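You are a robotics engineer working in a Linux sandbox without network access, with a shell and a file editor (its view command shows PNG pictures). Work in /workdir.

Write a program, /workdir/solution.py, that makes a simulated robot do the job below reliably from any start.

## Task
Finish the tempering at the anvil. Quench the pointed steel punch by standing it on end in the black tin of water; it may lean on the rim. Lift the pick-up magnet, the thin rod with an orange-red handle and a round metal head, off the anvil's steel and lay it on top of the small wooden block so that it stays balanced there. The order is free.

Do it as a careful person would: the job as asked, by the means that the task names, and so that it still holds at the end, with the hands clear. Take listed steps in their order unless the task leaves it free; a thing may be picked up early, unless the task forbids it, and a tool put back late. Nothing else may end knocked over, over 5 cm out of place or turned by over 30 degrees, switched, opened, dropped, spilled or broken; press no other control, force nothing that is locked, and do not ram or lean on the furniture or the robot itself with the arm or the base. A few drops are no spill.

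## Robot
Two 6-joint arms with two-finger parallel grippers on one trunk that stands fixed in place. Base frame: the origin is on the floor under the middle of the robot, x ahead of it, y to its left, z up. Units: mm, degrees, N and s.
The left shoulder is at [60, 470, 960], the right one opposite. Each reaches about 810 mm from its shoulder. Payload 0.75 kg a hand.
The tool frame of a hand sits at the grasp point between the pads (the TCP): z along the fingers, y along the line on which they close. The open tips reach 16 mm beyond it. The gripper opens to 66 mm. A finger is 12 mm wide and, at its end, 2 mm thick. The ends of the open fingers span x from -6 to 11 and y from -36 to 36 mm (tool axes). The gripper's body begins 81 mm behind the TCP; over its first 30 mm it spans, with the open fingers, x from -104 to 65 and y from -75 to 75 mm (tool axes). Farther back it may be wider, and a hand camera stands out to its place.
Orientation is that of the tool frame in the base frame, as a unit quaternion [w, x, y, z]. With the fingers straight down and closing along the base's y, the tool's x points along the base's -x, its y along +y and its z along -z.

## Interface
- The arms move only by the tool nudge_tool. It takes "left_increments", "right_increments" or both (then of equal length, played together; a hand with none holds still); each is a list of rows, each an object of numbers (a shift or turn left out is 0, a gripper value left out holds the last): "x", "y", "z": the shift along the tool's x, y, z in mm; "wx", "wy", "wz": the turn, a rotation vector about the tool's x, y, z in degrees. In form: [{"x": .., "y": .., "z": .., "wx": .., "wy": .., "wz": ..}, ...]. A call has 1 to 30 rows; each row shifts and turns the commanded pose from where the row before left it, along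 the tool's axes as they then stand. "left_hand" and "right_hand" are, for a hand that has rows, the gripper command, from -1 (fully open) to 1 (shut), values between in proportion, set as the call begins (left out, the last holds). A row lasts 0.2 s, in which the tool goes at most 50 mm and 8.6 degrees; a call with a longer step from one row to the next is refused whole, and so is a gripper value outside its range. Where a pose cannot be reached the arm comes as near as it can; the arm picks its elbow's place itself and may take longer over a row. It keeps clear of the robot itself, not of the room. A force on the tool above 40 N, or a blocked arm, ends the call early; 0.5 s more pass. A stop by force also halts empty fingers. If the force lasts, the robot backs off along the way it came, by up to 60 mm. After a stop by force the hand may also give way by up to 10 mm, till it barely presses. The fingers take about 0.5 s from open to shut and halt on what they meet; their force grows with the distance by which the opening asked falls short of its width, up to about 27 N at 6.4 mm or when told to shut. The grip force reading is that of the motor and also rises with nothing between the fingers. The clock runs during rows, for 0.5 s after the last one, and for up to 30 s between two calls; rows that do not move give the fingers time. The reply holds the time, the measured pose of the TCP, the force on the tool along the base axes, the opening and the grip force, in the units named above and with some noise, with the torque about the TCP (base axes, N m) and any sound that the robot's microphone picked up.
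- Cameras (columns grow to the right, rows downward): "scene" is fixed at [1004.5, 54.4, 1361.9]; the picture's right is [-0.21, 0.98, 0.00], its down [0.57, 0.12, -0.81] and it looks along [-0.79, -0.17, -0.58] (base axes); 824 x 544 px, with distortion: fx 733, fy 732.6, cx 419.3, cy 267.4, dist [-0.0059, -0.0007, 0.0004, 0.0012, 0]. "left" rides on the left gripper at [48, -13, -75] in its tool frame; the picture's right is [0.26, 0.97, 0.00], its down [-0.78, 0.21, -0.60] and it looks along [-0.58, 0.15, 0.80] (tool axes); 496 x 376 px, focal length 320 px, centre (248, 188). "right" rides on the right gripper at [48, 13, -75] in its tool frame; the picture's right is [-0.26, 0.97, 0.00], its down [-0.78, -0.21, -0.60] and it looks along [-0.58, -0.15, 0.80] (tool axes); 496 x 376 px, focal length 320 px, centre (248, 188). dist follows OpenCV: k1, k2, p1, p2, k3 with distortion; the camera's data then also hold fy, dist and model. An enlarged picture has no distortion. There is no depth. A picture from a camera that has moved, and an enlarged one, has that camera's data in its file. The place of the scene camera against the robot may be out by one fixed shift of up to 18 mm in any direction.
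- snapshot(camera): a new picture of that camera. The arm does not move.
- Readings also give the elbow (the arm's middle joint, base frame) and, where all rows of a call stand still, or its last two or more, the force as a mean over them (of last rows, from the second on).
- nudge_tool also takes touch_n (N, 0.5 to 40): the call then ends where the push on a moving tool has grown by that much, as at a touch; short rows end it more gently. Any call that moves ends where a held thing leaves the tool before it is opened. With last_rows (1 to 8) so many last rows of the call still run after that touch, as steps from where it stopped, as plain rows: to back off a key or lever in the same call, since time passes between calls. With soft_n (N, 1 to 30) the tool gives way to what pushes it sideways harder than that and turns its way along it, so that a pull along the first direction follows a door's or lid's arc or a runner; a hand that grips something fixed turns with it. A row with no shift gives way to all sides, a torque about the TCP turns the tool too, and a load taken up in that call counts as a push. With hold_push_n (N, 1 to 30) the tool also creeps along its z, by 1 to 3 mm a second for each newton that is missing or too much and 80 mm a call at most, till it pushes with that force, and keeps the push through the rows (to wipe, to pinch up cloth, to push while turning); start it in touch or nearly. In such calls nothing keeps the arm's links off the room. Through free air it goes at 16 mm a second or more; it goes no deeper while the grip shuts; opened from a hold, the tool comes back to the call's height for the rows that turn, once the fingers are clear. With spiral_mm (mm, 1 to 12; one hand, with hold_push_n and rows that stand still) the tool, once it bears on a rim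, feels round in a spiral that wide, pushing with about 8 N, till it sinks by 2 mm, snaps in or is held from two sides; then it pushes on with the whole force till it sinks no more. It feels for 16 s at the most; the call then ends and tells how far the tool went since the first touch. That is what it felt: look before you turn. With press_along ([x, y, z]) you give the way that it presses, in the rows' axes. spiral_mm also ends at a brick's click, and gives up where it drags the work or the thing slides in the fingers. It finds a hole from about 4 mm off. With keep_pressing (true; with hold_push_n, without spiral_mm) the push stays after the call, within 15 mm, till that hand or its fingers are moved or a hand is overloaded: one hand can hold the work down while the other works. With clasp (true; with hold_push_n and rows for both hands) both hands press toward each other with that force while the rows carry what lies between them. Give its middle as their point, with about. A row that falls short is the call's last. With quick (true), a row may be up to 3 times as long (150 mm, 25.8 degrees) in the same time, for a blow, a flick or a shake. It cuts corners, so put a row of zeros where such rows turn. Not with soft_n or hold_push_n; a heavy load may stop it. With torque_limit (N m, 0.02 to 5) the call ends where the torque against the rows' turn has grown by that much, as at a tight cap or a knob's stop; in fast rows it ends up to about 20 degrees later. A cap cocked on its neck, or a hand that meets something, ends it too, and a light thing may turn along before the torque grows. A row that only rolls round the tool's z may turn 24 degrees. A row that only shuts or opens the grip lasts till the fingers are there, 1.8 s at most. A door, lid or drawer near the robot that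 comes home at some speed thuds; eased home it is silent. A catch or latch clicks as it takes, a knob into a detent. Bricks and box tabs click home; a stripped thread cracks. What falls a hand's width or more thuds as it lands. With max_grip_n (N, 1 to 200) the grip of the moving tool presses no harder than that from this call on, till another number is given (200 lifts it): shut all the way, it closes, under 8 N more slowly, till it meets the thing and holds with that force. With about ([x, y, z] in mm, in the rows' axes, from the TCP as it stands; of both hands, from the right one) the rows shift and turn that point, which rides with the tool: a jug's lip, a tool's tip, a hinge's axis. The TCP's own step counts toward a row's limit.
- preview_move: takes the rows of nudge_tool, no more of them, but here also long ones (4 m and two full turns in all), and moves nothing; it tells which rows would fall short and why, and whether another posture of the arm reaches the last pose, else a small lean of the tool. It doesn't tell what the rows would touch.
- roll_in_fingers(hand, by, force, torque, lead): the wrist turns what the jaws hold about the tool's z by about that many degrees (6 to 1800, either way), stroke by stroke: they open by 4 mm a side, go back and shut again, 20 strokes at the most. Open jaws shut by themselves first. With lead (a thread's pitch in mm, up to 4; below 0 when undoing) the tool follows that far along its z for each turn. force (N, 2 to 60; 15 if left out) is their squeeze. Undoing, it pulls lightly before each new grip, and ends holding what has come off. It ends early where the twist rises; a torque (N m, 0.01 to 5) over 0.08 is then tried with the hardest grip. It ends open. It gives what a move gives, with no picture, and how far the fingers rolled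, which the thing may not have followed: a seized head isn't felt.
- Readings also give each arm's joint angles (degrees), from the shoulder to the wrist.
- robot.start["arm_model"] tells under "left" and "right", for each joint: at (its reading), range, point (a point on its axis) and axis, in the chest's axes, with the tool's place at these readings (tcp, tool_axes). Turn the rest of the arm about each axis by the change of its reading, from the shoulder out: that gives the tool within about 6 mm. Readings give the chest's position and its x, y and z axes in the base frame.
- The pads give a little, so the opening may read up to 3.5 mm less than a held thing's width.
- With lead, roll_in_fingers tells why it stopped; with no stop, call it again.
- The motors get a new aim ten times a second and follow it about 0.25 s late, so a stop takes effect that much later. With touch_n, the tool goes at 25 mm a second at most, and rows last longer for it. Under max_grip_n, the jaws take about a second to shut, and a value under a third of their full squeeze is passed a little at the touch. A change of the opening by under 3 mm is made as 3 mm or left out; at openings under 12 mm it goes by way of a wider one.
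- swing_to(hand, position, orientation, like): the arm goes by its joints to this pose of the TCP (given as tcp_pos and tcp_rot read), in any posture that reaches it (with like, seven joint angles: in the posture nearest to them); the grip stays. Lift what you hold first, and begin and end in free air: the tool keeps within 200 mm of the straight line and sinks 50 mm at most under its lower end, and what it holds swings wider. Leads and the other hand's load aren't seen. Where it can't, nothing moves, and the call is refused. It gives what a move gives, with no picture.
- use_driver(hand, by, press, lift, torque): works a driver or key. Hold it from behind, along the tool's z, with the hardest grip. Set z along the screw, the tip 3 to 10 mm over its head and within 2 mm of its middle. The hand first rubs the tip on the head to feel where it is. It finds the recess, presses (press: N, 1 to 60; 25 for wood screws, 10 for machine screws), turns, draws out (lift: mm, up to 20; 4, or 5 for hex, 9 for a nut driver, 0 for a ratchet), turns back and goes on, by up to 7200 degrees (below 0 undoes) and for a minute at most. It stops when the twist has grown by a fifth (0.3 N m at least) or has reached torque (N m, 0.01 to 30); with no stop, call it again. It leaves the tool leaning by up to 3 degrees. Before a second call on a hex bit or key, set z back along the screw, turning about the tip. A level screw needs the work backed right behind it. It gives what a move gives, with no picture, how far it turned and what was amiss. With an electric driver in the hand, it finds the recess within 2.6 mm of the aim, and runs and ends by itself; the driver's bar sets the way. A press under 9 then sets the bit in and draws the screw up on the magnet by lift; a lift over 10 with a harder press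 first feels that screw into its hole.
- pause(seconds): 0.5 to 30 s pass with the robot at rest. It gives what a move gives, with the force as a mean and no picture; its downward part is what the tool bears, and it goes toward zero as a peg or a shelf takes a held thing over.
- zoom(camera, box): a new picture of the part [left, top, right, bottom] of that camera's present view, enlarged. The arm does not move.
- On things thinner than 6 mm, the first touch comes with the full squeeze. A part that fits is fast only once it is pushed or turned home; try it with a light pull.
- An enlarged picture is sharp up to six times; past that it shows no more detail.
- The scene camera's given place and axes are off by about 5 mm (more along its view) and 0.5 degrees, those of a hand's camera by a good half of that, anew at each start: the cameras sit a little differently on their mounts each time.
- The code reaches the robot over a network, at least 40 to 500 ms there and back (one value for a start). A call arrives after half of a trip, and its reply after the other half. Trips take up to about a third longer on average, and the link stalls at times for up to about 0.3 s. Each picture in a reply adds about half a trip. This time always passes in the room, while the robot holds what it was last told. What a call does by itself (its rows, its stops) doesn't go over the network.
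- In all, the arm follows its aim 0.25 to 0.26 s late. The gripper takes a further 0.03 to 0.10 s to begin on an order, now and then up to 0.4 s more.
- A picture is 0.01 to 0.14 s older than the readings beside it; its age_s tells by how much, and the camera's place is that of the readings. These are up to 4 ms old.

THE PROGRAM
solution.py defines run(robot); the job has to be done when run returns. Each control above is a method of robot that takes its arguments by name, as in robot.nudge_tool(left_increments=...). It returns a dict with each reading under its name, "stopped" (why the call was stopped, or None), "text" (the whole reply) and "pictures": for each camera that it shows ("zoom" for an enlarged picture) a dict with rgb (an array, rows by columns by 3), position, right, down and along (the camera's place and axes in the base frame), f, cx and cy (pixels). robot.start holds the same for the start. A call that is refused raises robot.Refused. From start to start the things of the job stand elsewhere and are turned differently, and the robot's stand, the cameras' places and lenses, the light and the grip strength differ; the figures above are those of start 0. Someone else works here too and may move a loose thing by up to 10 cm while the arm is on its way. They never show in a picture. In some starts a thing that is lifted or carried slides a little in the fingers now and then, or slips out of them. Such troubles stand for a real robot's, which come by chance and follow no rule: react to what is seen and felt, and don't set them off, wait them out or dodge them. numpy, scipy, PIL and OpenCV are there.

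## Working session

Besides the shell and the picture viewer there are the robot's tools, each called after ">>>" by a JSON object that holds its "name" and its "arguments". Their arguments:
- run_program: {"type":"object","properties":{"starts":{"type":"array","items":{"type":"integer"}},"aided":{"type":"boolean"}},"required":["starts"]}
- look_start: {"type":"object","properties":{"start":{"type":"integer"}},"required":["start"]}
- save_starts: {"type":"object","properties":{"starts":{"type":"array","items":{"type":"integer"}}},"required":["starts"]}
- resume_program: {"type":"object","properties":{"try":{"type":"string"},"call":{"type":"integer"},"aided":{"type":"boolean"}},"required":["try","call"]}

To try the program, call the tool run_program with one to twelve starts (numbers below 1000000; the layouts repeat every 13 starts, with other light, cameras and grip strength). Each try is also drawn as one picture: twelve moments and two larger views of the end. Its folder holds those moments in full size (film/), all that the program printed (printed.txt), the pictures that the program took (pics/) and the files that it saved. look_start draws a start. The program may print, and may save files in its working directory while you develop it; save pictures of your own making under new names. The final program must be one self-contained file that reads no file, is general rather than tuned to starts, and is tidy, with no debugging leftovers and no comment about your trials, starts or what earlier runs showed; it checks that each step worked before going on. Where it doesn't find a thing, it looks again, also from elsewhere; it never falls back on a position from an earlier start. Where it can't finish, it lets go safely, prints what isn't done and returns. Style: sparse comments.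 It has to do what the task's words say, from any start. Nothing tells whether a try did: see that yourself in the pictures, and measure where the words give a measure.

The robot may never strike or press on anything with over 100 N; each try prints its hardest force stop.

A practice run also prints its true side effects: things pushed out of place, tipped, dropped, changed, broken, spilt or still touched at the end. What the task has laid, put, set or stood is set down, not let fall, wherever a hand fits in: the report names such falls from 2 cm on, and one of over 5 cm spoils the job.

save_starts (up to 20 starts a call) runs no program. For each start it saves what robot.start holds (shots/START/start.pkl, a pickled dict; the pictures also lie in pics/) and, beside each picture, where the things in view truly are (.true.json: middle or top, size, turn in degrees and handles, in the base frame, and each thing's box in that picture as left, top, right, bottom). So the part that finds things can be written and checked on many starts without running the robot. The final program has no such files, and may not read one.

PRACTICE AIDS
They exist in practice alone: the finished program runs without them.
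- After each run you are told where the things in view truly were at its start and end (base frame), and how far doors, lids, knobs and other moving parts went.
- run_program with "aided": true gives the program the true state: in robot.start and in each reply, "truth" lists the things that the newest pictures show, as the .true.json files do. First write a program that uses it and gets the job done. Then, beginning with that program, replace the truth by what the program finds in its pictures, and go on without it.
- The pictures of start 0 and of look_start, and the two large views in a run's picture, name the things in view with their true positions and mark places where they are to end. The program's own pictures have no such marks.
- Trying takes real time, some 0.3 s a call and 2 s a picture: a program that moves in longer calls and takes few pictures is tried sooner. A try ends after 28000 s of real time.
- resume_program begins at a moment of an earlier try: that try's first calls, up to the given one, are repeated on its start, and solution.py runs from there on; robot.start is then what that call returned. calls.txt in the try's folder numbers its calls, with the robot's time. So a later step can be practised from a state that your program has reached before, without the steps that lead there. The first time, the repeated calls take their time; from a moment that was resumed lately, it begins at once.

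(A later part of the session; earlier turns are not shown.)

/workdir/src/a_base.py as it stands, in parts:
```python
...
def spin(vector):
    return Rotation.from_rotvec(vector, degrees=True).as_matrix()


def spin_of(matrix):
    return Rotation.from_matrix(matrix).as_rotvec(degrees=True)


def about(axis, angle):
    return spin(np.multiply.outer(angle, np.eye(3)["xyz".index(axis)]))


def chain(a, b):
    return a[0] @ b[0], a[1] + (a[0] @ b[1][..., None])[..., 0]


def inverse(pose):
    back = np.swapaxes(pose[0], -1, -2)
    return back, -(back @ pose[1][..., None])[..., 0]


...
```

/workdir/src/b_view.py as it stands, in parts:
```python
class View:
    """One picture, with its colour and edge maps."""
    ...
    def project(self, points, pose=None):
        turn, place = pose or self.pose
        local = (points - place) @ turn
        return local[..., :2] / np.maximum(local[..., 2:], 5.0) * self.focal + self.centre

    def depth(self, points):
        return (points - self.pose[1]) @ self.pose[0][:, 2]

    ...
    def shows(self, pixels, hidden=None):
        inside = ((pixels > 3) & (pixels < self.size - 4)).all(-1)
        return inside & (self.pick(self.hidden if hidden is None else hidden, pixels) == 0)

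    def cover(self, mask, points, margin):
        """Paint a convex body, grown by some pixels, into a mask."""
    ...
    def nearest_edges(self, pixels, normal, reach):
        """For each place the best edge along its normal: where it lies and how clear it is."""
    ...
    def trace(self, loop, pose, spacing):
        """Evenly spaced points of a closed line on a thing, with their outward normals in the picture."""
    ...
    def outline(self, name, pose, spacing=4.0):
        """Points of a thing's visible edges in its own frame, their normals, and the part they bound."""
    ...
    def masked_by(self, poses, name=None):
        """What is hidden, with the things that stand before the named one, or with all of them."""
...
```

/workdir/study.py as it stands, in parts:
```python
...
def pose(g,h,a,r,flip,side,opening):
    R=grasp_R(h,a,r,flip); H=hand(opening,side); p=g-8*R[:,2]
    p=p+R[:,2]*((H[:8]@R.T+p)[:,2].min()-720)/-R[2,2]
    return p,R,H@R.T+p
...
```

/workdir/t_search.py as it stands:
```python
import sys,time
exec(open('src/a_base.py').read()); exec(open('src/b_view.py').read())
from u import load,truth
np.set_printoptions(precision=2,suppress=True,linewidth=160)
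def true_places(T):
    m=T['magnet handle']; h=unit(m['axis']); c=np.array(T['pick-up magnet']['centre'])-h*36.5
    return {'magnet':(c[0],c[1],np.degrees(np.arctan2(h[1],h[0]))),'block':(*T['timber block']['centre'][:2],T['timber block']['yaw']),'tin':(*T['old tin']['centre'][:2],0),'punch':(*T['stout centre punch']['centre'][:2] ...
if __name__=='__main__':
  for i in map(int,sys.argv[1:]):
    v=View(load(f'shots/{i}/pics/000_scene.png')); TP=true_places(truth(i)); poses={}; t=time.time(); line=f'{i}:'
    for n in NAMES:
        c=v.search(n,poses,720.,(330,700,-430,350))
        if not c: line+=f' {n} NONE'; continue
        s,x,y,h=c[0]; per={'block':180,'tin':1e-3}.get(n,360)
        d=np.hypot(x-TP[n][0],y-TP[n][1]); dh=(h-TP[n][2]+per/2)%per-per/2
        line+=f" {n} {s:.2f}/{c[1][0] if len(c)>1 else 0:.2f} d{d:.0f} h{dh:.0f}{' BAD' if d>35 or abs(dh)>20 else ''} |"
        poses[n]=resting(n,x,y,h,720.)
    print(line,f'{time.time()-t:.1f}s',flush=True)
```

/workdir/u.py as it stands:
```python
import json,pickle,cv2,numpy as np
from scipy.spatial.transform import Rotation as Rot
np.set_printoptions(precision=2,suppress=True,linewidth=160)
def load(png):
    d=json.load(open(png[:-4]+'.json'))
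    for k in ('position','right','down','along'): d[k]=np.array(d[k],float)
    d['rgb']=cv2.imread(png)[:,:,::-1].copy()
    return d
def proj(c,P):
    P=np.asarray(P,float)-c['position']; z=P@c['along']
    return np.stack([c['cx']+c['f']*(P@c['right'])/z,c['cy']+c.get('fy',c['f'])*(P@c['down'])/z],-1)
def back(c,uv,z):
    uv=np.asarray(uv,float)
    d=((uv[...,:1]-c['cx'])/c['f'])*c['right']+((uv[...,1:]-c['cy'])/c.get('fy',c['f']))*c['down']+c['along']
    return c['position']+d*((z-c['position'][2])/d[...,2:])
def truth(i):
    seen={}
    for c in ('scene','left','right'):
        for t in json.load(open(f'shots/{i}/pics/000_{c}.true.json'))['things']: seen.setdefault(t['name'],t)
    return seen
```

View /workdir/v/a.png

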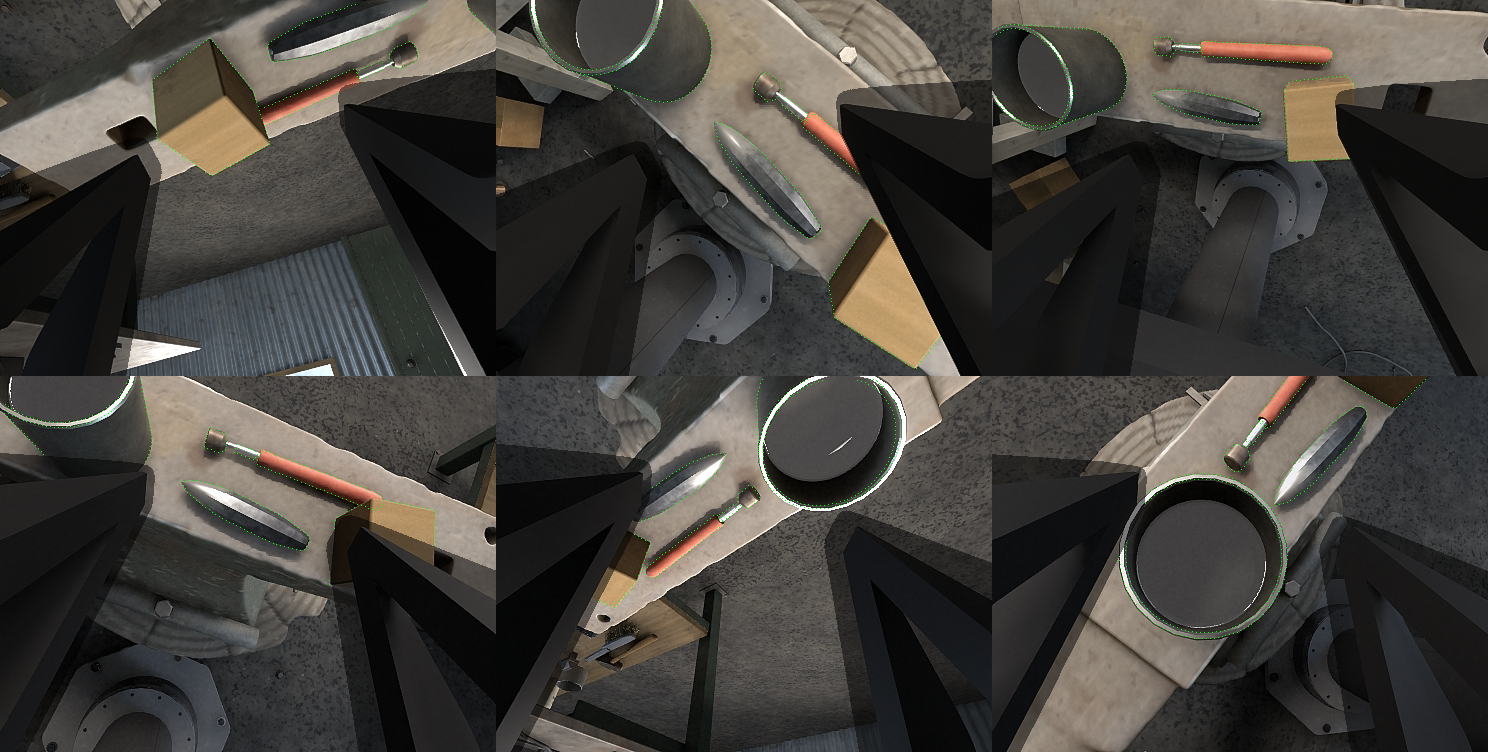

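```bash
cd /workdir; cat > t_model.py <<'EOF'
import pickle
from t_search import *
from scipy.optimize import least_squares
D=pickle.load(open('v/cam.pkl','rb'))
IDX=[0,1,3,4,5,6]
def fk(side,q):
    sg=-1 if side=='left' else 1
    S=np.array([60,-470*sg,960.]); R=about('z',sg*q[0])@about('y',q[1]); p=S+R@[59.5,0,300]; R=R@about('y',q[2]); p=p+R@[0,0,300]
    R=R@about('z',sg*q[3])@about('y',q[4])@about('z',sg*q[5]); return R,p+R@[0,0,200]
def torque(side,q):
    def U(q):
        sg=-1 if side=='left' else 1
        R=about('z',sg*q[0])@about('y',q[1]); e=R@[59.5,0,300]; R=R@about('y',q[2]); w=e+R@[0,0,300]; R=R@about('z',sg*q[3])@about('y',q[4]); h=w+R@[0,0,90]
        return 9.81e-3*(1.0*e[2]+0.6*w[2]+0.8*h[2])
    return np.array([-(U(q+d*.01)-U(q))/np.radians(.01) for d in np.eye(6)])
for d in D:
    d['q6']=d['q'][IDX]; d['tau']=torque(d['side'],d['q6']); d['dir']=np.sign((d['qc']-d['q0'])[IDX]); d['cam']=errp=(spin(d['e'][3:])@d['given'][0],d['given'][1]+d['e'][:3])
    d['mount']=chain(inverse(d['tool']),d['given']); d['L']=np.linalg.cholesky(np.linalg.inv(np.linalg.inv(d['H'])+np.diag([.4]*3+[.05]*3)**2)).T
print('fk check',max(np.abs(fk(d['side'],d['q6'])[1]-d['tool'][1]).max() for d in D))
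G=sorted({(d['st'],d['side']) for d in D})
def fit(use,show=False):
    tot=[]
    for g in G:
        S=[d for d in D if (d['st'],d['side'])==g and d['ok']>0.6]
        def errs(x):
            out=[]
            for d in S:
                q=d['q6']+x[:6]+('flex' in use)*x[6:12]*d['tau']+('play' in use)*x[12:18]*d['dir']
                T=fk(d['side'],q); T0=fk(d['side'],d['q6']); T=chain(chain(T,inverse(T0)),d['tool'])
                if 'base' in use: 
                    S0=np.array([60,470 if d['side']=='left' else -470,960.]); B=spin(x[24:27]); T=(B@T[0],S0+B@(T[1]-S0)+x[27:30])
                C=chain(chain(T,d['mount']),(spin(x[18:21]),x[21:24]))
                out.append(np.r_[C[1]-d['cam'][1],spin_of(C[0]@d['cam'][0].T)])
            return np.array(out)
        sig=np.r_[[2]*6,[.5]*6,[.5]*6,[.5]*3,[3]*3,[1]*3,[4]*3]
        f=lambda x: np.r_[np.concatenate([d['L']@e for d,e in zip(S,errs(x))]),x/sig]
        r=least_squares(f,np.zeros(30),loss='soft_l1',f_scale=2); e=errs(r.x); tot.append([np.sqrt((r.fun[:-30]**2).mean()),*np.sqrt((e**2).mean(0))])
        if show: print(g,len(S),'off',r.x[:6],'flex',r.x[6:12],'play',r.x[12:18],'\n     mount',r.x[18:24],'base',r.x[24:],'chi %.2f'%tot[-1][0])
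    print(use,np.mean(tot,0))
for use in ([],['flex'],['play'],['base'],['flex','play'],['flex','play','base']): fit(use,use in([],['flex','play']))
print('lag')
for g in G:
    S=[d for d in D if (d['st'],d['side'])==g]; line=''
    for j in range(6):
        y=np.array([(d['qc']-d['q'])[IDX][j] for d in S]); A=np.array([[1,d['dir'][j],d['tau'][j]] for d in S]); k=np.array([abs((d['qc']-d['q0'])[IDX][j])>4 for d in S])
        A=A[:,1:]; c=np.linalg.lstsq(A[k],y[k],rcond=None)[0]; line+=f' | {c} {np.std(y[k]-A[k]@c):.2f}'
    print(g,line)
EOF
time python3 t_model.py
```

```text
fk check 0.9490998363926337
(0, 'left') 14 off [ 2.15  0.38 -0.07 -3.54 -1.73  1.88] flex [ 0.  0. -0. -0.  0. -0.] play [-0. -0.  0. -0. -0.  0.] 
     mount [-0.25 -0.09 -0.13 -0.99 -1.98 -2.11] base [0. 0. 0. 0. 0. 0.] chi 2.34
(0, 'right') 15 off [-0.92  0.07 -0.36  1.53  1.66 -0.38] flex [-0.  0.  0. -0. -0.  0.] play [-0. -0. -0. -0.  0.  0.] 
     mount [-0.55  0.03  0.02 -1.45  1.41  4.29] base [0. 0. 0. 0. 0. 0.] chi 0.79
(1, 'left') 14 off [ 0.68 -0.18  0.59 -0.97 -1.92 -0.26] flex [ 0. -0. -0.  0.  0.  0.] play [ 0. -0. -0. -0.  0.  0.] 
     mount [-0.11 -0.08 -0.05  1.06 -0.82 -4.35] base [0. 0. 0. 0. 0. 0.] chi 2.52
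(1, 'right') 13 off [-0.13 -0.6   1.4   2.84 -4.01  2.89] flex [ 0. -0.  0. -0. -0. -0.] play [-0. -0.  0.  0.  0. -0.] 
     mount [ -0.7    0.39   0.52   0.46   1.78 -10.02] base [0. 0. 0. 0. 0. 0.] chi 1.98
(8, 'left') 14 off [-1.4  -0.37  0.64  4.55 -1.01 -2.08] flex [-0. -0.  0. -0. -0.  0.] play [ 0.  0.  0.  0. -0. -0.] 
     mount [-0.17 -0.51 -0.2  -0.03 -2.24  1.94] base [0. 0. 0. 0. 0. 0.] chi 2.62
(8, 'right') 16 off [-1.44  0.03 -0.79  3.51  2.39 -1.03] flex [ 0. -0. -0.  0. -0. -0.] play [-0. -0. -0. -0.  0. -0.] 
     mount [-0.05 -0.02 -0.18  1.66 -3.22 -2.08] base [0. 0. 0. 0. 0. 0.] chi 0.88
(10, 'left') 15 off [ 0.56  0.38 -0.4  -2.49  0.85 -4.6 ] flex [ 0.  0.  0.  0.  0. -0.] play [-0. -0. -0. -0.  0. -0.] 
     mount [ 0.11 -0.2   0.15 -1.4  -2.68  4.96] base [0. 0. 0. 0. 0. 0.] chi 1.83
(10, 'right') 16 off [ 0.57  0.27 -0.58 -2.49  1.29 -0.29] flex [-0. -0. -0. -0. -0. -0.] play [ 0. -0. -0.  0. -0.  0.] 
     mount [-0.32  0.12  0.11 -1.1   2.74  2.28] base [0. 0. 0. 0. 0. 0.] chi 0.94
[] [1.74 2.44 2.6  1.8  0.48 0.55 0.35]
['flex'] [1.58 2.22 2.55 1.78 0.46 0.49 0.33]
['play'] [1.67 2.39 2.57 1.83 0.47 0.54 0.35]
['base'] [1.26 2.   2.3  1.69 0.43 0.47 0.32]
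(0, 'left') 14 off [ 2.14 -1.73  0.79 -3.54 -1.82  1.79] flex [-0.    0.16 -0.08  1.11  0.46  0.  ] play [ 0.   -0.1  -0.06 -0.03  0.04  0.03] 
     mount [-0.28 -0.07 -0.15 -1.21 -3.82  1.31] base [0. 0. 0. 0. 0. 0.] chi 2.06
(0, 'right') 15 off [-0.99 -0.07  0.38  1.62  1.68 -0.47] flex [ 0.    0.02 -0.19 -0.02  0.4   0.  ] play [-0.02  0.02  0.02 -0.04 -0.02  0.05] 
     mount [-0.6   0.05  0.03 -1.75  1.11  4.35] base [0. 0. 0. 0. 0. 0.] chi 0.71
(1, 'left') 14 off [ 0.68 -0.05 -1.05 -1.04 -1.82 -0.35] flex [ 0.   -0.05  0.45  1.21 -0.47  0.  ] play [-0.02  0.08  0.05 -0.05 -0.    0.04] 
     mount [-0.1  -0.12 -0.09  1.13 -1.9  -2.92] base [0. 0. 0. 0. 0. 0.] chi 2.25
(1, 'right') 13 off [-0.34 -3.42  2.52  3.2  -4.19  2.59] flex [ 0.    0.17  0.02  1.58 -0.91  0.  ] play [0.07 0.05 0.06 0.02 0.07 0.06] 
     mount [-0.49  0.24  0.32  1.42 -0.74 -3.8 ] base [0. 0. 0. 0. 0. 0.] chi 1.34
(8, 'left') 14 off [-1.4  -0.4  -0.29  4.54 -1.07 -2.16] flex [-0.   -0.04  0.31  0.93 -0.38  0.  ] play [-0.02 -0.04 -0.02 -0.11  0.09  0.09] 
     mount [-0.05 -0.46 -0.18  0.15 -2.78  3.68] base [0. 0. 0. 0. 0. 0.] chi 2.48
(8, 'right') 16 off [-1.44 -0.14 -0.61  3.49  2.35 -1.05] flex [ 0.   -0.   -0.02  0.69  0.34  0.  ] play [-0.02 -0.   -0.02  0.04 -0.01  0.03] 
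     mount [-0.01 -0.03 -0.17  1.7  -3.7  -1.22] base [0. 0. 0. 0. 0. 0.] chi 0.75
(10, 'left') 15 off [ 0.59  0.63 -1.34 -2.59  0.81 -4.58] flex [-0.   -0.02  0.22 -0.15  0.42 -0.  ] play [-0.05 -0.02  0.02 -0.13  0.05  0.04] 
     mount [ 0.11 -0.17  0.17 -1.6  -2.63  4.69] base [0. 0. 0. 0. 0. 0.] chi 1.75
(10, 'right') 16 off [ 0.57  0.89 -0.35 -2.49  1.35 -0.21] flex [-0.   -0.03 -0.13 -0.45  0.07  0.  ] play [-0.   -0.01  0.01 -0.01 -0.01 -0.01] 
     mount [-0.33  0.09  0.06 -0.9   3.53  0.7 ] base [0. 0. 0. 0. 0. 0.] chi 0.82
['flex', 'play'] [1.52 2.23 2.52 1.79 0.46 0.49 0.33]
['flex', 'play', 'base'] [1.19 1.96 2.18 1.67 0.41 0.46 0.3 ]
lag
(0, 'left')  | [1.20e-01 2.14e+10] 0.08 | [ 1.1  -0.06] 0.29 | [0.33 0.02] 0.42 | [0.08 1.13] 0.16 | [0.19 0.01] 0.31 | [0.29 0.  ] 0.25
(0, 'right')  | [1.82e-01 6.02e+10] 0.04 | [ 1.13 -0.08] 0.30 | [0.36 0.07] 0.47 | [0.37 0.87] 0.35 | [-0.03 -2.32] 0.32 | [0.14 0.  ] 0.39
(1, 'left')  | [ 1.14e-01 -1.56e+10] 0.08 | [ 1.11 -0.05] 0.14 | [0.36 0.01] 0.24 | [0.16 0.27] 0.19 | [ 0.16 -0.6 ] 0.23 | [0.17 0.  ] 0.26
(1, 'right')  | [1.75e-01 3.50e+09] 0.07 | [ 1.07 -0.08] 0.14 | [0.29 0.09] 0.26 | [0.26 1.43] 0.15 | [ 0.21 -2.21] 0.27 | [0.25 0.  ] 0.18
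(8, 'left')  | [ 1.33e-01 -6.56e+09] 0.09 | [ 1.05 -0.1 ] 0.29 | [0.1  0.12] 0.52 | [ 0.06 -0.  ] 0.17 | [ 0.09 -1.34] 0.42 | [0.28 0.  ] 0.15
(8, 'right')  | [1.46e-01 1.14e+10] 0.05 | [ 1.06 -0.08] 0.22 | [0.33 0.08] 0.28 | [0.2 0.5] 0.21 | [ 0.03 -1.39] 0.25 | [0.18 0.  ] 0.22
(10, 'left')  | [ 1.68e-01 -2.97e+08] 0.09 | [ 1.17 -0.09] 0.18 | [0.33 0.06] 0.48 | [ 0.05 -0.32] 0.11 | [ 0.04 -1.26] 0.30 | [0.19 0.  ] 0.19
(10, 'right')  | [ 1.19e-01 -2.51e+08] 0.05 | [ 1.22 -0.07] 0.21 | [ 0.43 -0.01] 0.20 | [ 0.03 -0.02] 0.28 | [ 0.09 -0.56] 0.30 | [0.21 0.  ] 0.25
real	0m50.290s
user	0m49.897s
sys	0m0.046s
```

```bash
cd /workdir; python3 - <<'EOF'
src=open('t_model.py').read().split("for use in ([]")[0]
src=src.replace("        if show: print(g","        if show and g in [(0,'left'),(8,'left'),(1,'right'),(8,'right')]:\n            for d,ee,rr in zip(S,e,r.fun[:-30].reshape(-1,6)): print('   ',d['q6'].round(),ee.round(1),'chi %.1f ok %.2f'%(np.sqrt((rr**2).mean()),d['ok']))\n        if 0: print(g")
exec(src); fit([],True)
EOF
```

```text
fk check 0.9490998363926337
    [  45.   34.   78.    1.   38. -156.] [-8.1 -5.7  4.2  1.1 -1.8  0.3] chi 1.5 ok 0.72
    [ 36.  28.  93.  41.  30. 140.] [ 4.  -3.3  1.5  0.8  1.   0.1] chi 1.6 ok 0.72
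    [ 56.  44.  42. -12.  98.  33.] [-0.6 -4.  -1.2  0.6 -0.3  0.3] chi 1.1 ok 0.63
    [ 36.  36.  75.  15.  54. -72.] [ 1.  -0.5  3.1  0.4  0.4  0.1] chi 2.0 ok 0.79
    [  57.   26.   84.  -32.   50. -104.] [ 1.2 -1.6  0.3  0.4  0.2  0. ] chi 1.2 ok 0.79
    [  46.   27.   85.   -8.   40. -157.] [ 8.   0.9 -0.8 -0.2  1.6 -0.1] chi 3.0 ok 0.63
    [46. 48. 46.  2. 80. -3.] [-1.4 -3.9  2.4  1.  -0.2  0.1] chi 2.1 ok 0.81
    [ 40.  27. 101.  42.  19. 102.] [ 2.3 -1.9  0.8  0.6  0.9  0.6] chi 1.7 ok 0.76
    [ 44.  12. 106.   2.  42.  10.] [ 0.3  1.9  0.5 -0.1  0.6  0.2] chi 2.3 ok 0.70
    [ 35.  28.  96.  47.  28. 130.] [-0.2  4.2 -3.4 -1.1  0.1  0.3] chi 2.3 ok 0.66
    [ 33.  48.  33.   6. 101. -58.] [ 1.3 -4.7 -0.2 -0.2  0.1  0.5] chi 4.8 ok 0.73
    [ 46.  42.  58.  10.  62. 119.] [ 1.2 -7.9 -0.3  1.3  0.4  0.3] chi 2.8 ok 0.71
    [ 43.  32.  67.   5.  71. -10.] [-3.5 -2.9  3.2  0.9 -0.3  0.1] chi 2.3 ok 0.77
    [ 69.  35.  81. -57.  54. -93.] [ 0.6 -3.4  1.7  0.8  0.2  0.2] chi 1.8 ok 0.71
    [ 41.  17.  89.  -6.  62. -34.] [-1.  -0.8 -2.3  0.2 -0.3  0.1] chi 0.6 ok 0.85
    [ 19.  32.  81.  23.  63. -98.] [ 2.2  1.5  1.3 -0.   0.6  0.1] chi 1.6 ok 0.84
    [ 36.  29.  86.   0.  58. -11.] [ 0.6  2.8  1.1 -0.5  0.2 -0.2] chi 0.6 ok 0.91
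    [20. 53. 46. 33. 88. 99.] [ 9.1  7.8  3.6 -0.9  1.1 -0.1] chi 4.6 ok 0.82
    [  33.   27.   77.    4.   58. -149.] [ 2.7  2.7  0.6 -0.5  0.6  0.1] chi 0.6 ok 0.83
    [ 38.  32.  72.   1.  68. -45.] [ 1.5 -0.2 -1.4  0.2  0.1  0. ] chi 0.7 ok 0.83
    [ 28.  40.  56.  17.  80. 115.] [ 9.5 -2.6  6.5  0.9  1.3 -0.4] chi 3.1 ok 0.88
    [ 21.  39.  67.  42.  72. 101.] [ 5.3  3.9  1.6 -0.7  1.1 -0.1] chi 1.3 ok 0.74
    [ 60.  32.  76. -16.  61.  34.] [ 0.2 -4.3 -0.9  0.3 -0.2  0.4] chi 1.7 ok 0.79
    [37. 26. 92.  4. 52. 30.] [ 1.7  1.5  0.9 -0.3  0.6  0. ] chi 1.3 ok 0.84
    [ 31.  36.  79.  23.  57. -56.] [ 1.9 -1.4 -1.5  0.2  0.8  0.1] chi 1.6 ok 0.78
    [38. 39. 56. 13. 80. -7.] [ 1.4 -0.4 -0.8  0.1  0.1 -0.2] chi 1.4 ok 0.82
    [ 29.  38.  68.  10.  76. -32.] [ 3.1  4.7  4.6 -1.   0.7 -0.5] chi 2.3 ok 0.95
    [ 70.  38.  76. -54.  69. -75.] [ 3.3 -0.3 -0.6  0.4  0.3 -0. ] chi 2.7 ok 0.82
    [46. 23. 84. -5. 67. -3.] [ 1.1 -0.8 -2.8 -0.1 -0.  -0.1] chi 1.9 ok 0.67
    [ 32.  16. 116.  65.  20.  93.] [ 3.2 -3.2  4.2  1.3  1.3  0.7] chi 4.0 ok 0.80
    [ 38.  16. 102.  16.  46.   1.] [-1.  -2.   3.   0.6  0.2  0.4] chi 2.1 ok 0.84
    [ 43.  48.  29.   5.  96. 138.] [ 5.6 -7.5  1.5  1.1  0.6  0. ] chi 2.6 ok 0.71
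    [ 57.  18. 104. -26.  47.  52.] [-1.2  0.3 -3.   0.3 -0.6  0.1] chi 2.0 ok 0.73
    [  40.   30.   82.    0.   48. -140.] [-3.  -1.7  1.   0.5 -0.6  0.1] chi 2.7 ok 0.64
    [ 26.  28.  88.  24.  55. -79.] [ 2.2 -0.2  1.2 -0.   0.9  0.2] chi 1.7 ok 0.81
    [  39.   45.   39.    1.   87. -162.] [ 4.5 -7.7  1.2  1.2  0.6 -0.2] chi 2.5 ok 0.82
    [ 32.  20.  85.   6.  70. -45.] [-0.6 -3.1 -2.9 -0.1  0.2  0.4] chi 2.8 ok 0.68
    [46. 36. 71. -4. 69. 11.] [ 3.2 -2.3  1.   0.5  0.6  0.3] chi 1.7 ok 0.73
    [47. 26. 93. -1. 45. 52.] [ 1.4 -1.7  1.3  0.6  0.4  0.3] chi 1.9 ok 0.71
    [ 36.  36.  71.  13.  60. 153.] [ 4.9 -4.8  1.3  1.1  1.   0.1] chi 4.0 ok 0.74
    [46. 23. 82. -7. 71.  2.] [-0.4 -2.1  4.3  0.6  0.2  0.1] chi 2.6 ok 0.81
    [ 61.  26.  93. -28.  44.  76.] [-1.8  0.8 -1.5 -0.4 -0.6  0.1] chi 1.0 ok 0.85
    [ 50.  41.  69.  11.  36. 162.] [-0.1 -2.9  0.1  0.4 -0.2 -0.2] chi 1.4 ok 0.68
    [  46.   41.   48.   -1.   73. -159.] [ 1.1 -1.7 -1.5  0.3  0.2 -0.1] chi 0.9 ok 0.81
    [  60.   36.   65.  -18.   48. -150.] [ 0.5  0.   0.9 -0.1  0.   0.1] chi 0.5 ok 0.76
    [31. 46. 61. 44. 63. 99.] [ 0.2  0.2  0.7  0.   0.1 -0.2] chi 1.0 ok 0.83
    [ 43.  17.  98.   7.  46. -15.] [-0.9  1.5  0.5 -0.2 -0.2 -0. ] chi 0.6 ok 0.75
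    [ 40.  42.  49.   8.  86. -19.] [ 0.8  0.2 -0.1  0.1  0.2  0. ] chi 0.5 ok 0.77
    [ 60.  51.  42. -15.  83.  71.] [-1.2 -1.2  0.5  0.1 -0.1  0.3] chi 1.0 ok 0.78
    [  54.   39.   60.  -18.   61. -108.] [ 0.9 -0.9 -1.   0.2  0.2 -0. ] chi 0.4 ok 0.80
    [ 42.  27.  88.  28.  34. 124.] [ 0.6 -0.2 -0.2  0.1  0.1 -0.1] chi 0.3 ok 0.78
    [ 69.  27.  93. -36.  44.  81.] [-1.3 -0.  -1.2 -0.4 -0.3  0.2] chi 1.4 ok 0.81
    [ 58.  17. 112. -34.  25.  39.] [-0.8  1.  -0.3 -0.3 -0.4  0. ] chi 0.8 ok 0.83
    [ 61.  36.  60. -12.  70.  14.] [-0.1 -2.6 -0.1  0.2 -0.1  0.4] chi 0.8 ok 0.75
    [  53.   42.   47.  -16.   76. -122.] [ 1.7 -2.1 -1.8  0.5  0.4 -0.1] chi 1.1 ok 0.79
    [ 40.  40.  64.  17.  59. -69.] [-0.3  2.6  1.4 -0.5 -0.1 -0.1] chi 0.8 ok 0.78
    [  48.   49.   34.   -8.   84. -114.] [ 1.2 -1.  -1.4  0.2  0.3 -0.1] chi 0.5 ok 0.84
[] [1.74 2.44 2.6  1.8  0.48 0.55 0.35]
```

```bash
cd /workdir; python3 - <<'EOF'
from u import *
import pickle
for n in ['old tin','timber block','stout centre punch','pick-up magnet']:
    print(n,{tuple(truth(i)[n]['size']) for i in range(13)}, truth(0)[n])
log=pickle.load(open('runs/008_start8/log.pkl','rb'))
pics=[(s,p) for r in log[3:] for s,p in r['pictures'].items()]
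print({(s,p['f'],p['cx'],p['cy'],p.get('dist'),p['rgb'].shape) for s,p in pics}, pics[0][1].keys())
for i in range(0,52,4):
    print([ (c,{k:v for k,v in json.load(open(f'shots/{i}/pics/000_{c}.json')).items() if k in('f','fy','cx','cy','dist')}) for c in ('left','right')])
a=cv2.resize(pics[18][1]['rgb'][130:330,100:320],None,fx=4,fy=4,interpolation=cv2.INTER_CUBIC)
b=cv2.resize(pics[2][1]['rgb'][0:200,0:220],None,fx=4,fy=4,interpolation=cv2.INTER_CUBIC)
cv2.imwrite('v/a.png',np.hstack([a,b])[:,:,::-1])
EOF
```

```text
old tin {(84.0, 84.0, 88.0)} {'name': 'old tin', 'centre': [478.0, 128.0, 764.0], 'size': [84.0, 84.0, 88.0], 'yaw': -156.0, 'tilt': 0, 'foot_top_z': [720.0, 808.0], 'box': [559, 390, 654, 512]}
timber block {(55.0, 62.0, 60.0)} {'name': 'timber block', 'centre': [514.0, -268.0, 750.0], 'size': [55.0, 62.0, 60.0], 'yaw': 133.0, 'tilt': 0, 'foot_top_z': [720.0, 780.0], 'box': [196, 385, 270, 476]}
stout centre punch {(116.0, 22.0, 22.0)} {'name': 'stout centre punch', 'centre': [445.0, -20.0, 731.0], 'size': [116.0, 22.0, 22.0], 'yaw': 90.0, 'tilt': 0, 'foot_top_z': [720.0, 742.0], 'box': [414, 415, 517, 441]}
pick-up magnet {(17.0, 17.0, 95.0)} {'name': 'pick-up magnet', 'centre': [498.0, -11.0, 728.0], 'size': [17.0, 17.0, 95.0], 'yaw': 6.0, 'tilt': 90, 'foot_top_z': [717.0, 739.0], 'box': [494, 462, 512, 478]}
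{('right', 320.4, 248.0, 188.0, None, (376, 496, 3)), ('left', 320.4, 248.0, 188.0, None, (376, 496, 3))} dict_keys(['position', 'right', 'down', 'along', 'f', 'cx', 'cy', 'age_s', 'rgb'])
[('left', {'f': 320.4, 'cx': 248.0, 'cy': 188.0}), ('right', {'f': 320.4, 'cx': 248.0, 'cy': 188.0})]
[('left', {'f': 320.4, 'cx': 248.0, 'cy': 188.0}), ('right', {'f': 320.4, 'cx': 248.0, 'cy': 188.0})]
[('left', {'f': 320.4, 'cx': 248.0, 'cy': 188.0}), ('right', {'f': 320.4, 'cx': 248.0, 'cy': 188.0})]
[('left', {'f': 320.4, 'cx': 248.0, 'cy': 188.0}), ('right', {'f': 320.4, 'cx': 248.0, 'cy': 188.0})]
[('left', {'f': 320.4, 'cx': 248.0, 'cy': 188.0}), ('right', {'f': 320.4, 'cx': 248.0, 'cy': 188.0})]
[('left', {'f': 320.4, 'cx': 248.0, 'cy': 188.0}), ('right', {'f': 320.4, 'cx': 248.0, 'cy': 188.0})]
[('left', {'f': 320.4, 'cx': 248.0, 'cy': 188.0}), ('right', {'f': 320.4, 'cx': 248.0, 'cy': 188.0})]
[('left', {'f': 320.4, 'cx': 248.0, 'cy': 188.0}), ('right', {'f': 320.4, 'cx': 248.0, 'cy': 188.0})]
[('left', {'f': 320.4, 'cx': 248.0, 'cy': 188.0}), ('right', {'f': 320.4, 'cx': 248.0, 'cy': 188.0})]
[('left', {'f': 320.4, 'cx': 248.0, 'cy': 188.0}), ('right', {'f': 320.4, 'cx': 248.0, 'cy': 188.0})]
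[('left', {'f': 320.4, 'cx': 248.0, 'cy': 188.0}), ('right', {'f': 320.4, 'cx': 248.0, 'cy': 188.0})]
[('left', {'f': 320.4, 'cx': 248.0, 'cy': 188.0}), ('right', {'f': 320.4, 'cx': 248.0, 'cy': 188.0})]
[('left', {'f': 320.4, 'cx': 248.0, 'cy': 188.0}), ('right', {'f': 320.4, 'cx': 248.0, 'cy': 188.0})]
```

View /workdir/v/a.png

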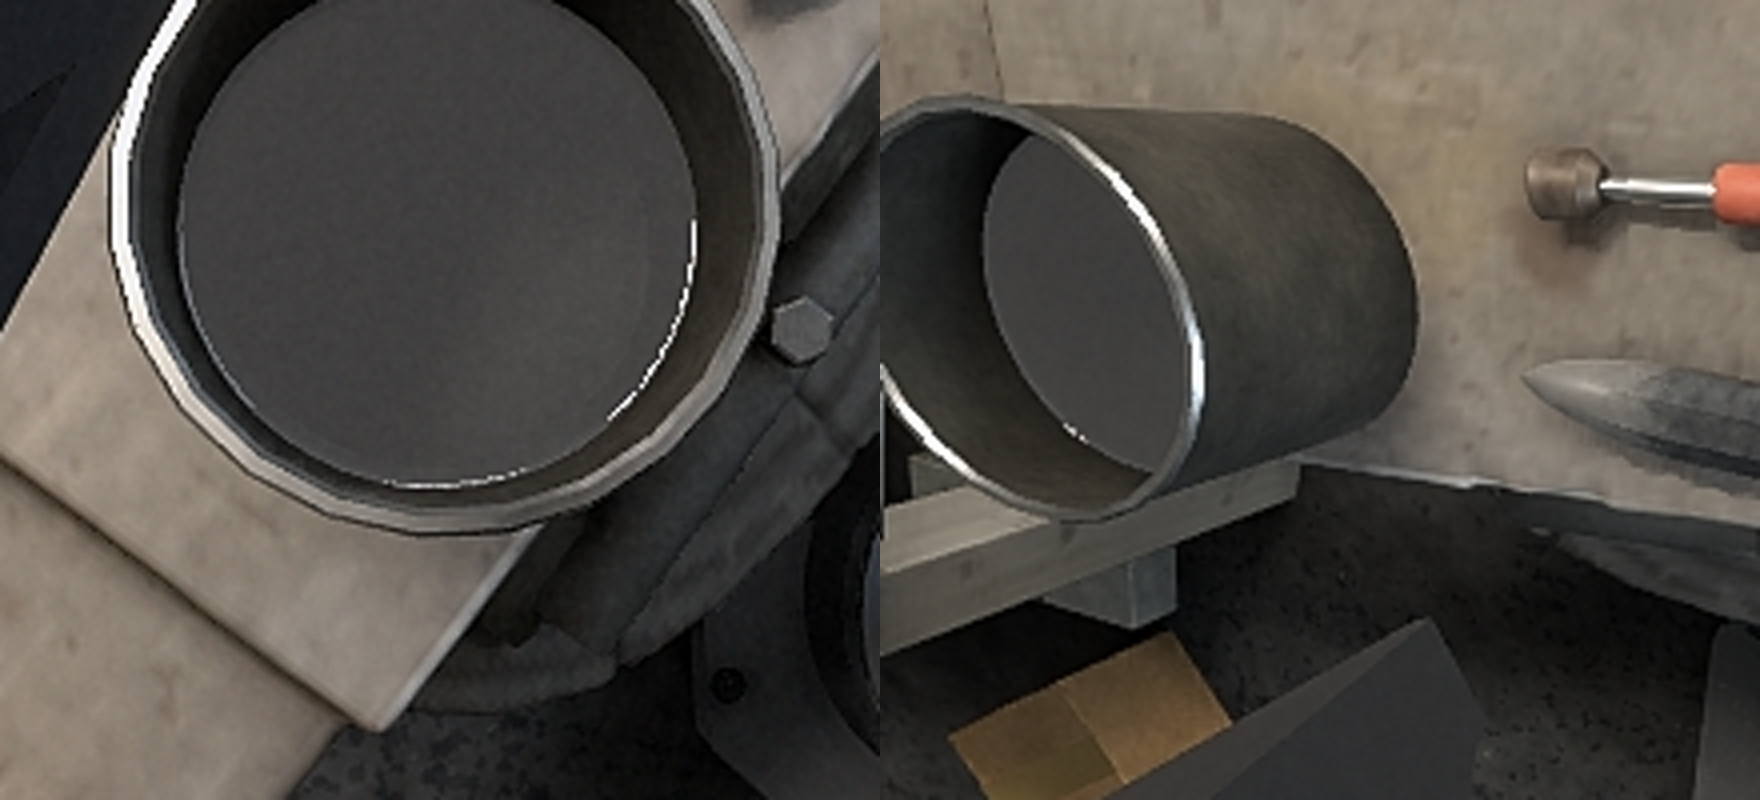

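```bash
cd /workdir; mkdir -p old; cp -r src old/src1; cat > src/a_base.py <<'EOF'
"""Lay the pick-up magnet on the block and stand the punch, point down, in the tin.

Units are mm, degrees, N and s. A pose is a pair (rotation matrix, position); most
functions also take whole arrays of them.
"""
import itertools

import cv2
import numpy as np
from scipy.spatial.transform import Rotation

UP = np.array([0.0, 0.0, 1.0])


class Trouble(Exception):
    """A step went otherwise than planned."""


def length(v):
    return np.linalg.norm(v, axis=-1)


def unit(v):
    return v / (length(v)[..., None] + 1e-12)


def spin(vector):
    angle = np.radians(length(vector))[..., None, None]
    k = np.cross(np.eye(3), unit(np.asarray(vector, float))[..., None, :])
    return np.eye(3) + np.sin(angle) * k + (1 - np.cos(angle)) * (k @ k)


def spin_of(matrix):
    return Rotation.from_matrix(matrix).as_rotvec(degrees=True)


def about(axis, angle):
    return spin(np.multiply.outer(angle, np.eye(3)["xyz".index(axis)]))


def bearing(v):
    return np.degrees(np.arctan2(v[..., 1], v[..., 0]))


def chain(a, b):
    return a[0] @ b[0], a[1] + (a[0] @ b[1][..., None])[..., 0]


def inverse(pose):
    back = np.swapaxes(pose[0], -1, -2)
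    return back, -(back @ pose[1][..., None])[..., 0]


def carry(pose, points):
    return points @ np.swapaxes(pose[0], -1, -2) + pose[1][..., None, :]


def shifted(pose, shift):
    place = pose[1] + shift
    return np.broadcast_to(pose[0], place.shape + (3,)), place


def part_of(poses, index):
    return poses[0][index], poses[1][index]


def grid(*spans):
    return np.array(list(itertools.product(*spans)), float)


def lathe(profile, sides=24, axis=0):
    """Corners of a turned body, from (place along the axis, distance of its flats)."""
    angle = (np.arange(sides) + 0.5) * 2 * np.pi / sides
    ring = np.column_stack([0 * angle, np.cos(angle), np.sin(angle)]) / np.cos(np.pi / sides)
    return np.roll(np.vstack([ring * r + [s, 0, 0] for s, r in profile]), axis, axis=1)


# The things, as convex parts. A rod lies along its x, from its blunt end; tin and block stand on z = 0.
ANVIL_HEIGHT = 720.0
LENGTH = {"magnet": 168.0, "punch": 116.0}
RISE = {"magnet": 7.8, "punch": 11.0, "tin": 0.0, "block": 0.0}
MIDDLE = {"magnet": np.array([98.0, 0, 0]), "punch": np.array([54.0, 0, 0]),
          "tin": np.zeros(3), "block": np.zeros(3)}
TIN_RADIUS, TIN_HEIGHT, TIN_FLOOR, RIM_RADIUS, BEAD = 41.5, 88.0, 3.0, 41.0, 1.6
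BLOCK = np.array([55.0, 62.0, 60.0])
SHAPES = {
    "magnet": [lathe([(0, 3), (3, 5.8), (7, 7.2), (15, 7.5), (120, 6.5), (121, 6)], 16),
               lathe([(124, 3.5), (143, 3.5)], 12),
               lathe([(151, 4.5), (155, 8.3), (168, 8.3)], 16)],
    "block": [np.vstack([grid(*[(-h, h) for h in BLOCK / 2 - 1 + k]) for k in np.eye(3)]) + UP * BLOCK[2] / 2],
    "tin": [lathe([(0, TIN_RADIUS), (TIN_HEIGHT, TIN_RADIUS)], 36, 2)],
    "punch": [np.vstack([lathe([(0, 5.2), (1.5, 6.3), (10, 8.0), (20, 9.8), (28, 11), (73, 11), (82, 10.4)], 8),
                         lathe([(90, 9.5), (98, 8.1), (105, 6.3), (111, 3.5), (116, 0.2)], 16)])],
}


def resting(name, x, y, heading, level):
    """Pose of a thing that rests on a top at this level, with its middle at x, y."""
    turn = about("z", heading)
    middle = np.stack(np.broadcast_arrays(x, y, level + RISE[name]), -1)
    return turn, middle - turn @ MIDDLE[name]


def middle_of(name, pose):
    return pose[1] + pose[0] @ MIDDLE[name]


def distance_to(name, pose, points):
    """How far points lie outside a thing. The tin is hollow near its rim."""
    x, y, z = np.moveaxis((points - pose[1]) @ pose[0], -1, 0)
    if name == "block":
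        out = np.abs(np.stack([x, y, z - BLOCK[2] / 2], -1)) - BLOCK / 2
        return length(np.maximum(out, 0)) + np.minimum(out.max(-1), 0)
    if name == "tin":
        radial = np.hypot(x, y) - RIM_RADIUS
        wall = np.hypot(radial, np.maximum(z - TIN_HEIGHT, 0)) - BEAD
        return np.minimum(wall, np.maximum(radial, z - 0.6 * TIN_HEIGHT))
    beyond = x - np.clip(x, RISE[name] / 2, LENGTH[name] - RISE[name] / 2)
    return np.sqrt(beyond ** 2 + y ** 2 + z ** 2) - RISE[name]


# The arms: base, shoulder, elbow and three joints of the wrist.
SHOULDER = {"left": np.array([60.0, 470.0, 960.0]), "right": np.array([60.0, -470.0, 960.0])}
UPPER_ARM, FOREARM, HAND = np.array([59.5, 0.0, 300.0]), 300.0, 200.0
FULL_OPENING = 66.0


def links(side, joints):
    """Elbow, wrist and tool pose at these joint angles."""
    q = np.moveaxis(joints, -1, 0)
    upper = about("z", q[0]) @ about("y", q[1])
    fore = upper @ about("y", q[2])
    turn = fore @ about("z", q[3]) @ about("y", q[4]) @ about("z", q[5])
    elbow = SHOULDER[side] + upper @ UPPER_ARM
    wrist = elbow + FOREARM * fore[..., 2]
    return elbow, wrist, (turn, wrist + HAND * turn[..., 2])


def tool_at(side, joints):
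    return links(side, joints)[2]


def joints_for(side, tool):
    """Joint angles for a tool pose; out of reach the elbow comes out straight."""
    wrist = tool[1] - HAND * tool[0][..., 2] - SHOULDER[side]
    upper, crank = length(UPPER_ARM), np.arctan2(UPPER_ARM[0], UPPER_ARM[2])
    bend = np.arccos(np.clip((length(wrist) ** 2 - upper ** 2 - FOREARM ** 2) / (2 * upper * FOREARM), -1, 1))
    lift = (np.arctan2(length(wrist[..., :2]), wrist[..., 2])
            - np.arctan2(FOREARM * np.sin(bend), upper + FOREARM * np.cos(bend)))
    m = about("y", -np.degrees(lift + bend)) @ about("z", -bearing(wrist)) @ tool[0]
    return np.degrees(np.stack([np.radians(bearing(wrist)), lift - crank, bend + crank,
                                np.arctan2(m[..., 1, 2], m[..., 0, 2]), np.arccos(np.clip(m[..., 2, 2], -1, 1)),
                                np.arctan2(m[..., 2, 1], -m[..., 2, 0])], -1))


def leeway(joints):
    """Degrees left to the nearest joint limit or awkward posture."""
    low, high = np.array([-110, -40, 22, -125, 10, -170]), np.array([110, 69, 150, 125, 122, 170])
    return np.minimum(joints - low, high - joints).min(-1)


def hand_parts(side, opening):
    """Convex parts of a hand in its tool frame: fingers, rail, cameras and wrist."""
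    slices = ((16, -2, 7, 0, 2), (5, -6, 11, 1, 7), (-5, -10, 13, 2, 12), (-15, -14, 15, 3, 17),
              (-24, -18, 18, 4, 21), (-32, -22, 20, 5, 25), (-48, -29, 29, 7, 27), (-72, -20, 20, 7, 27))
    parts = [np.vstack([grid((x0, x1), (s * (opening / 2 + y0), s * (opening / 2 + y1)), (z,))
                        for z, x0, x1, y0, y1 in slices]) for s in (-1, 1)]
    lens = 13 if side == "right" else -13
    return parts + [grid((-20, 20), np.linspace(-75, 75, 7), (-97, -72)),
                    grid((30, 65), (lens - 10, lens + 10), (-93, -72)),
                    grid((-108, -85, -62), (-25, 0, 25), (-135, -95)),
                    grid((-37, 30), (-30, 30), np.linspace(-230, -100, 5))]


def arm_parts(side, joints, opening):
    """Convex parts of a whole arm in the base frame."""
    elbow, wrist, tool = links(side, joints)
    cube = grid(*[(-36, 36)] * 3)
    beams = [(np.linspace(a, b, 6)[:, None] + cube).reshape(-1, 3) for a, b in ((SHOULDER[side], elbow), (elbow, wrist))]
    return [carry(tool, part) for part in hand_parts(side, opening)] + beams
EOF
cat > t_shape.py <<'EOF'
# bundle adjustment of tin and block shape on hand pictures, with true places
import pickle,sys
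exec(open('src/a_base.py').read()); exec(open('old/src1/b_view.py').read()); TIN_WALL=3
from u import truth
from scipy.optimize import least_squares
np.set_printoptions(precision=2,suppress=True,linewidth=160)
def true_places(T):
    m=T['magnet handle']; h=unit(np.array(m['axis'])); c=np.array(T['pick-up magnet']['centre'])-h*22.5
    return {'magnet':(c[0],c[1],bearing(h)),'block':(*T['timber block']['centre'][:2],T['timber block']['yaw']),'tin':(*T['old tin']['centre'][:2],0),'punch':(*(np.array(T['stout centre punch']['centre'])-4*about('z',T['stout centre punch']['yaw'])[:,0])[:2],T['stout centre punch']['yaw'])}
D=pickle.load(open('v/cam.pkl','rb')); k=0; V=[]
for st in (0,1,8,10):
    log=pickle.load(open(f'runs/008_start{st}/log.pkl','rb'))
    for r in log[3:]:
        for side,pic in r['pictures'].items():
            d=D[k]; k+=1; v=View(pic); v.pose=(spin(d['e'][3:])@v.given[0],v.given[1]+d['e'][:3])
            for part in hand_parts(side,66)[:2]: v.cover(v.hidden,carry(d['tool'],part),10)
            v.d=d; v.q=joints_for(side,d['tool']); V.append(v)
def model(v,poses,sh):
    P,N,K,G=[],[],[],[]
    for n,p in poses.items():
        if v.depth(p[1])<40: continue
        hid=v.masked_by(poses,n)
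        def add(a,b,kind):
            w=carry(p,a); keep=v.shows(v.project(w),hid); n3=b@v.pose[0][:,:2].T
            g=np.zeros((len(a),3,10))
            rad=unit((w-p[1])*[1,1,0])
            if kind=='wall': g[:,:,0]=rad
            if kind in('out','in'): g[:,:,1]=rad; g[:,2,2]=1; g[:,:,3]=n3*(1 if kind=='out' else -1)
            if kind=='block': g[:,:,4]=np.sign(a[:,:1])*p[0][:,0]; g[:,:,5]=np.sign(a[:,1:2])*p[0][:,1]; g[:,2,6]=a[:,2]/60
            if kind=='magnet': g[:,:,7]=n3; g[:,2,9]=1
            if kind=='punch': g[:,:,8]=n3
            P.append(w[keep]); N.append(b[keep]); G.append(g[keep]); K.extend([n]*keep.sum())
        if n=='tin':
            a,b,part=v.outline(n,p); m=(part==0)&(a[:,2]<80); add(a[m],b[m],'wall')
            loop=lathe([(TIN_HEIGHT,RIM_RADIUS)],36,2); flat=v.project(carry(p,loop)).astype(np.float32); loop=loop[cv2.convexHull(flat,returnPoints=False)[:,0]]
            a,b=v.trace(loop,p,4.); n3=b@v.pose[0][:,:2].T@p[0]
            add(a+BEAD*n3,b,'out'); add(a-BEAD*n3,b,'in')
        else:
            a,b,part=v.outline(n,p); add(a,b,n)
    return np.vstack(P),np.vstack(N),np.vstack(G),np.array(K)
for st in (0,1,8,10):
    TP=true_places(truth(st)); poses={n:resting(n,*TP[n],720.) for n in SHAPES}
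    S=[v for v in V if v.d['st']==st and v.d['ok']>0.6]
    def cams(x,v):
        s=v.d['side']; o=x[...,0:12] if s=='left' else x[...,12:24]
        return chain(chain(tool_at(s,v.q+o[...,:6]),inverse(tool_at(s,v.q))),chain(v.given,(spin(o[...,9:]),o[...,6:9])))
    sig=np.r_[([2,1,1,3,3,3]+[3]*3+[.5]*3)*2,[2]*10,[1]*8]; x=np.zeros(42); names=list(SHAPES)
    for it,reach in enumerate([4,5,4,3,3,2.5,2.5]):
        H=np.diag(sig**-2.); g=x/sig**2; X=x+np.vstack([0*x,np.eye(42)*1e-3]); tot=[]
        for v in S:
            if it: v.pose=chain(cams(x,v),(spin(v.n[3:]),v.n[:3]))
            P,N,G,K=model(v,poses,x[24:34]); M=np.stack([K==n for n in names],1).astype(float)
            pts=lambda X: P+np.einsum('pik,...k->...pi',G,X[...,24:34])+np.pad(M@X[...,34:].reshape(*X.shape[:-1],4,2),[(0,0)]*X.ndim+[(0,1)])
            tgt,w=v.nearest_edges(v.project(pts(x)),N,reach)
            def res(c,p):
                l=(p-c[1][...,None,:])@c[0]; return ((l[...,:2]/l[...,2:]*v.focal+v.centre-tgt)*N).sum(-1)
            R=res(cams(X,v),pts(X)); r=R[0]; J=(R[1:]-r).T/1e-3
            E=np.eye(6)*1e-3; Jn=(res(chain(cams(x,v),(spin(E[:,3:]),E[:,:3])),pts(x))-r).T/1e-3
            r0=((v.project(pts(x))-tgt)*N).sum(1); W=w/(1+(r0/1.0)**2)/2
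            A=np.linalg.inv(Jn.T@(W[:,None]*Jn)+np.diag(np.array([1,1,1,.2,.2,.2])**-2.)); B=Jn.T@(W[:,None]*J); b=Jn.T@(W*r)
            H+=J.T@(W[:,None]*J)-B.T@A@B; g+=J.T@(W*r)-B.T@A@b; v.lin=(A,B,b); tot.append((w*(abs(r0)<1)).mean())
        dx=-np.linalg.solve(H,g); x+=dx
        for v in S: A,B,b=v.lin; v.n=-A@(b+B@dx)
    print(st,'ok %.2f'%np.mean(tot),'wall,rimR,rimH,bead,bx,by,bz,mag,punch,magz',x[24:34],'\n  shifts',x[34:],'\n  L',x[:12],'\n  R',x[12:24],'\n  nuisance',np.sqrt(np.mean([v.n**2 for v in S],0)))
EOF
time python3 t_shape.py
```

```text
0 ok 0.71 wall,rimR,rimH,bead,bx,by,bz,mag,punch,magz [ 0.15 -0.01 -0.05  0.11 -0.61 -0.39  1.28 -0.01 -0.21 -0.25] 
  shifts [ 0.51 -0.53  1.   -0.87  0.67 -1.13  0.37 -0.5 ] 
  L [-2.25 -0.05  0.18  3.7  -1.83 -1.95 -1.19 -3.87  0.36 -0.33 -0.15 -0.15] 
  R [-1.06  0.32 -0.58  1.54  1.77 -0.6  -1.    2.33  3.36 -0.48 -0.09 -0.07] 
  nuisance [0.68 0.8  0.7  0.09 0.08 0.12]
1 ok 0.75 wall,rimR,rimH,bead,bx,by,bz,mag,punch,magz [-0.24 -0.31  0.61 -0.12 -0.03  0.17  0.96 -0.24 -0.29 -0.05] 
  shifts [ 1.45  0.11  2.22  0.05  1.15 -0.2   1.28  0.79] 
  L [-0.65 -0.26  0.61  1.11 -1.96  0.21  0.99 -0.96 -3.37 -0.02 -0.08 -0.09] 
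  R [-0.33 -1.15  1.85  3.   -4.14  2.7   2.64  2.45 -6.47 -0.35  0.1   0.09] 
  nuisance [0.59 0.64 0.83 0.1  0.07 0.12]
8 ok 0.74 wall,rimR,rimH,bead,bx,by,bz,mag,punch,magz [ 0.05  0.08  0.76 -0.22 -0.27 -0.12  0.55 -0.26 -0.1   0.11] 
  shifts [ 1.03 -0.05  0.89 -0.76  0.84 -0.72  0.77 -0.51] 
  L [ 1.38 -0.69  0.79 -4.55 -1.12  2.13 -0.46 -2.42  3.3   0.01 -0.42 -0.21] 
  R [-1.62 -0.27 -0.5   3.63  2.27 -1.24  1.93 -3.52 -0.95 -0.01 -0.08 -0.2 ] 
  nuisance [0.56 0.66 0.67 0.08 0.11 0.15]
10 ok 0.77 wall,rimR,rimH,bead,bx,by,bz,mag,punch,magz [ 0.1  -0.11  0.42 -0.16 -0.3  -0.31  0.49 -0.19 -0.18  0.36] 
  shifts [-0.77 -0.56 -0.09 -0.06 -0.99 -0.14 -0.73  0.07] 
  L [-0.75  0.5  -0.47  2.67  0.93  4.45 -1.13 -2.38  3.9   0.05 -0.21  0.04] 
  R [ 0.64  0.47 -0.76 -2.55  1.42 -0.3  -0.69  3.78  1.26 -0.23  0.07  0.05] 
  nuisance [0.28 0.52 0.48 0.09 0.06 0.09]
real	0m6.121s
user	0m9.753s
sys	0m0.865s
```

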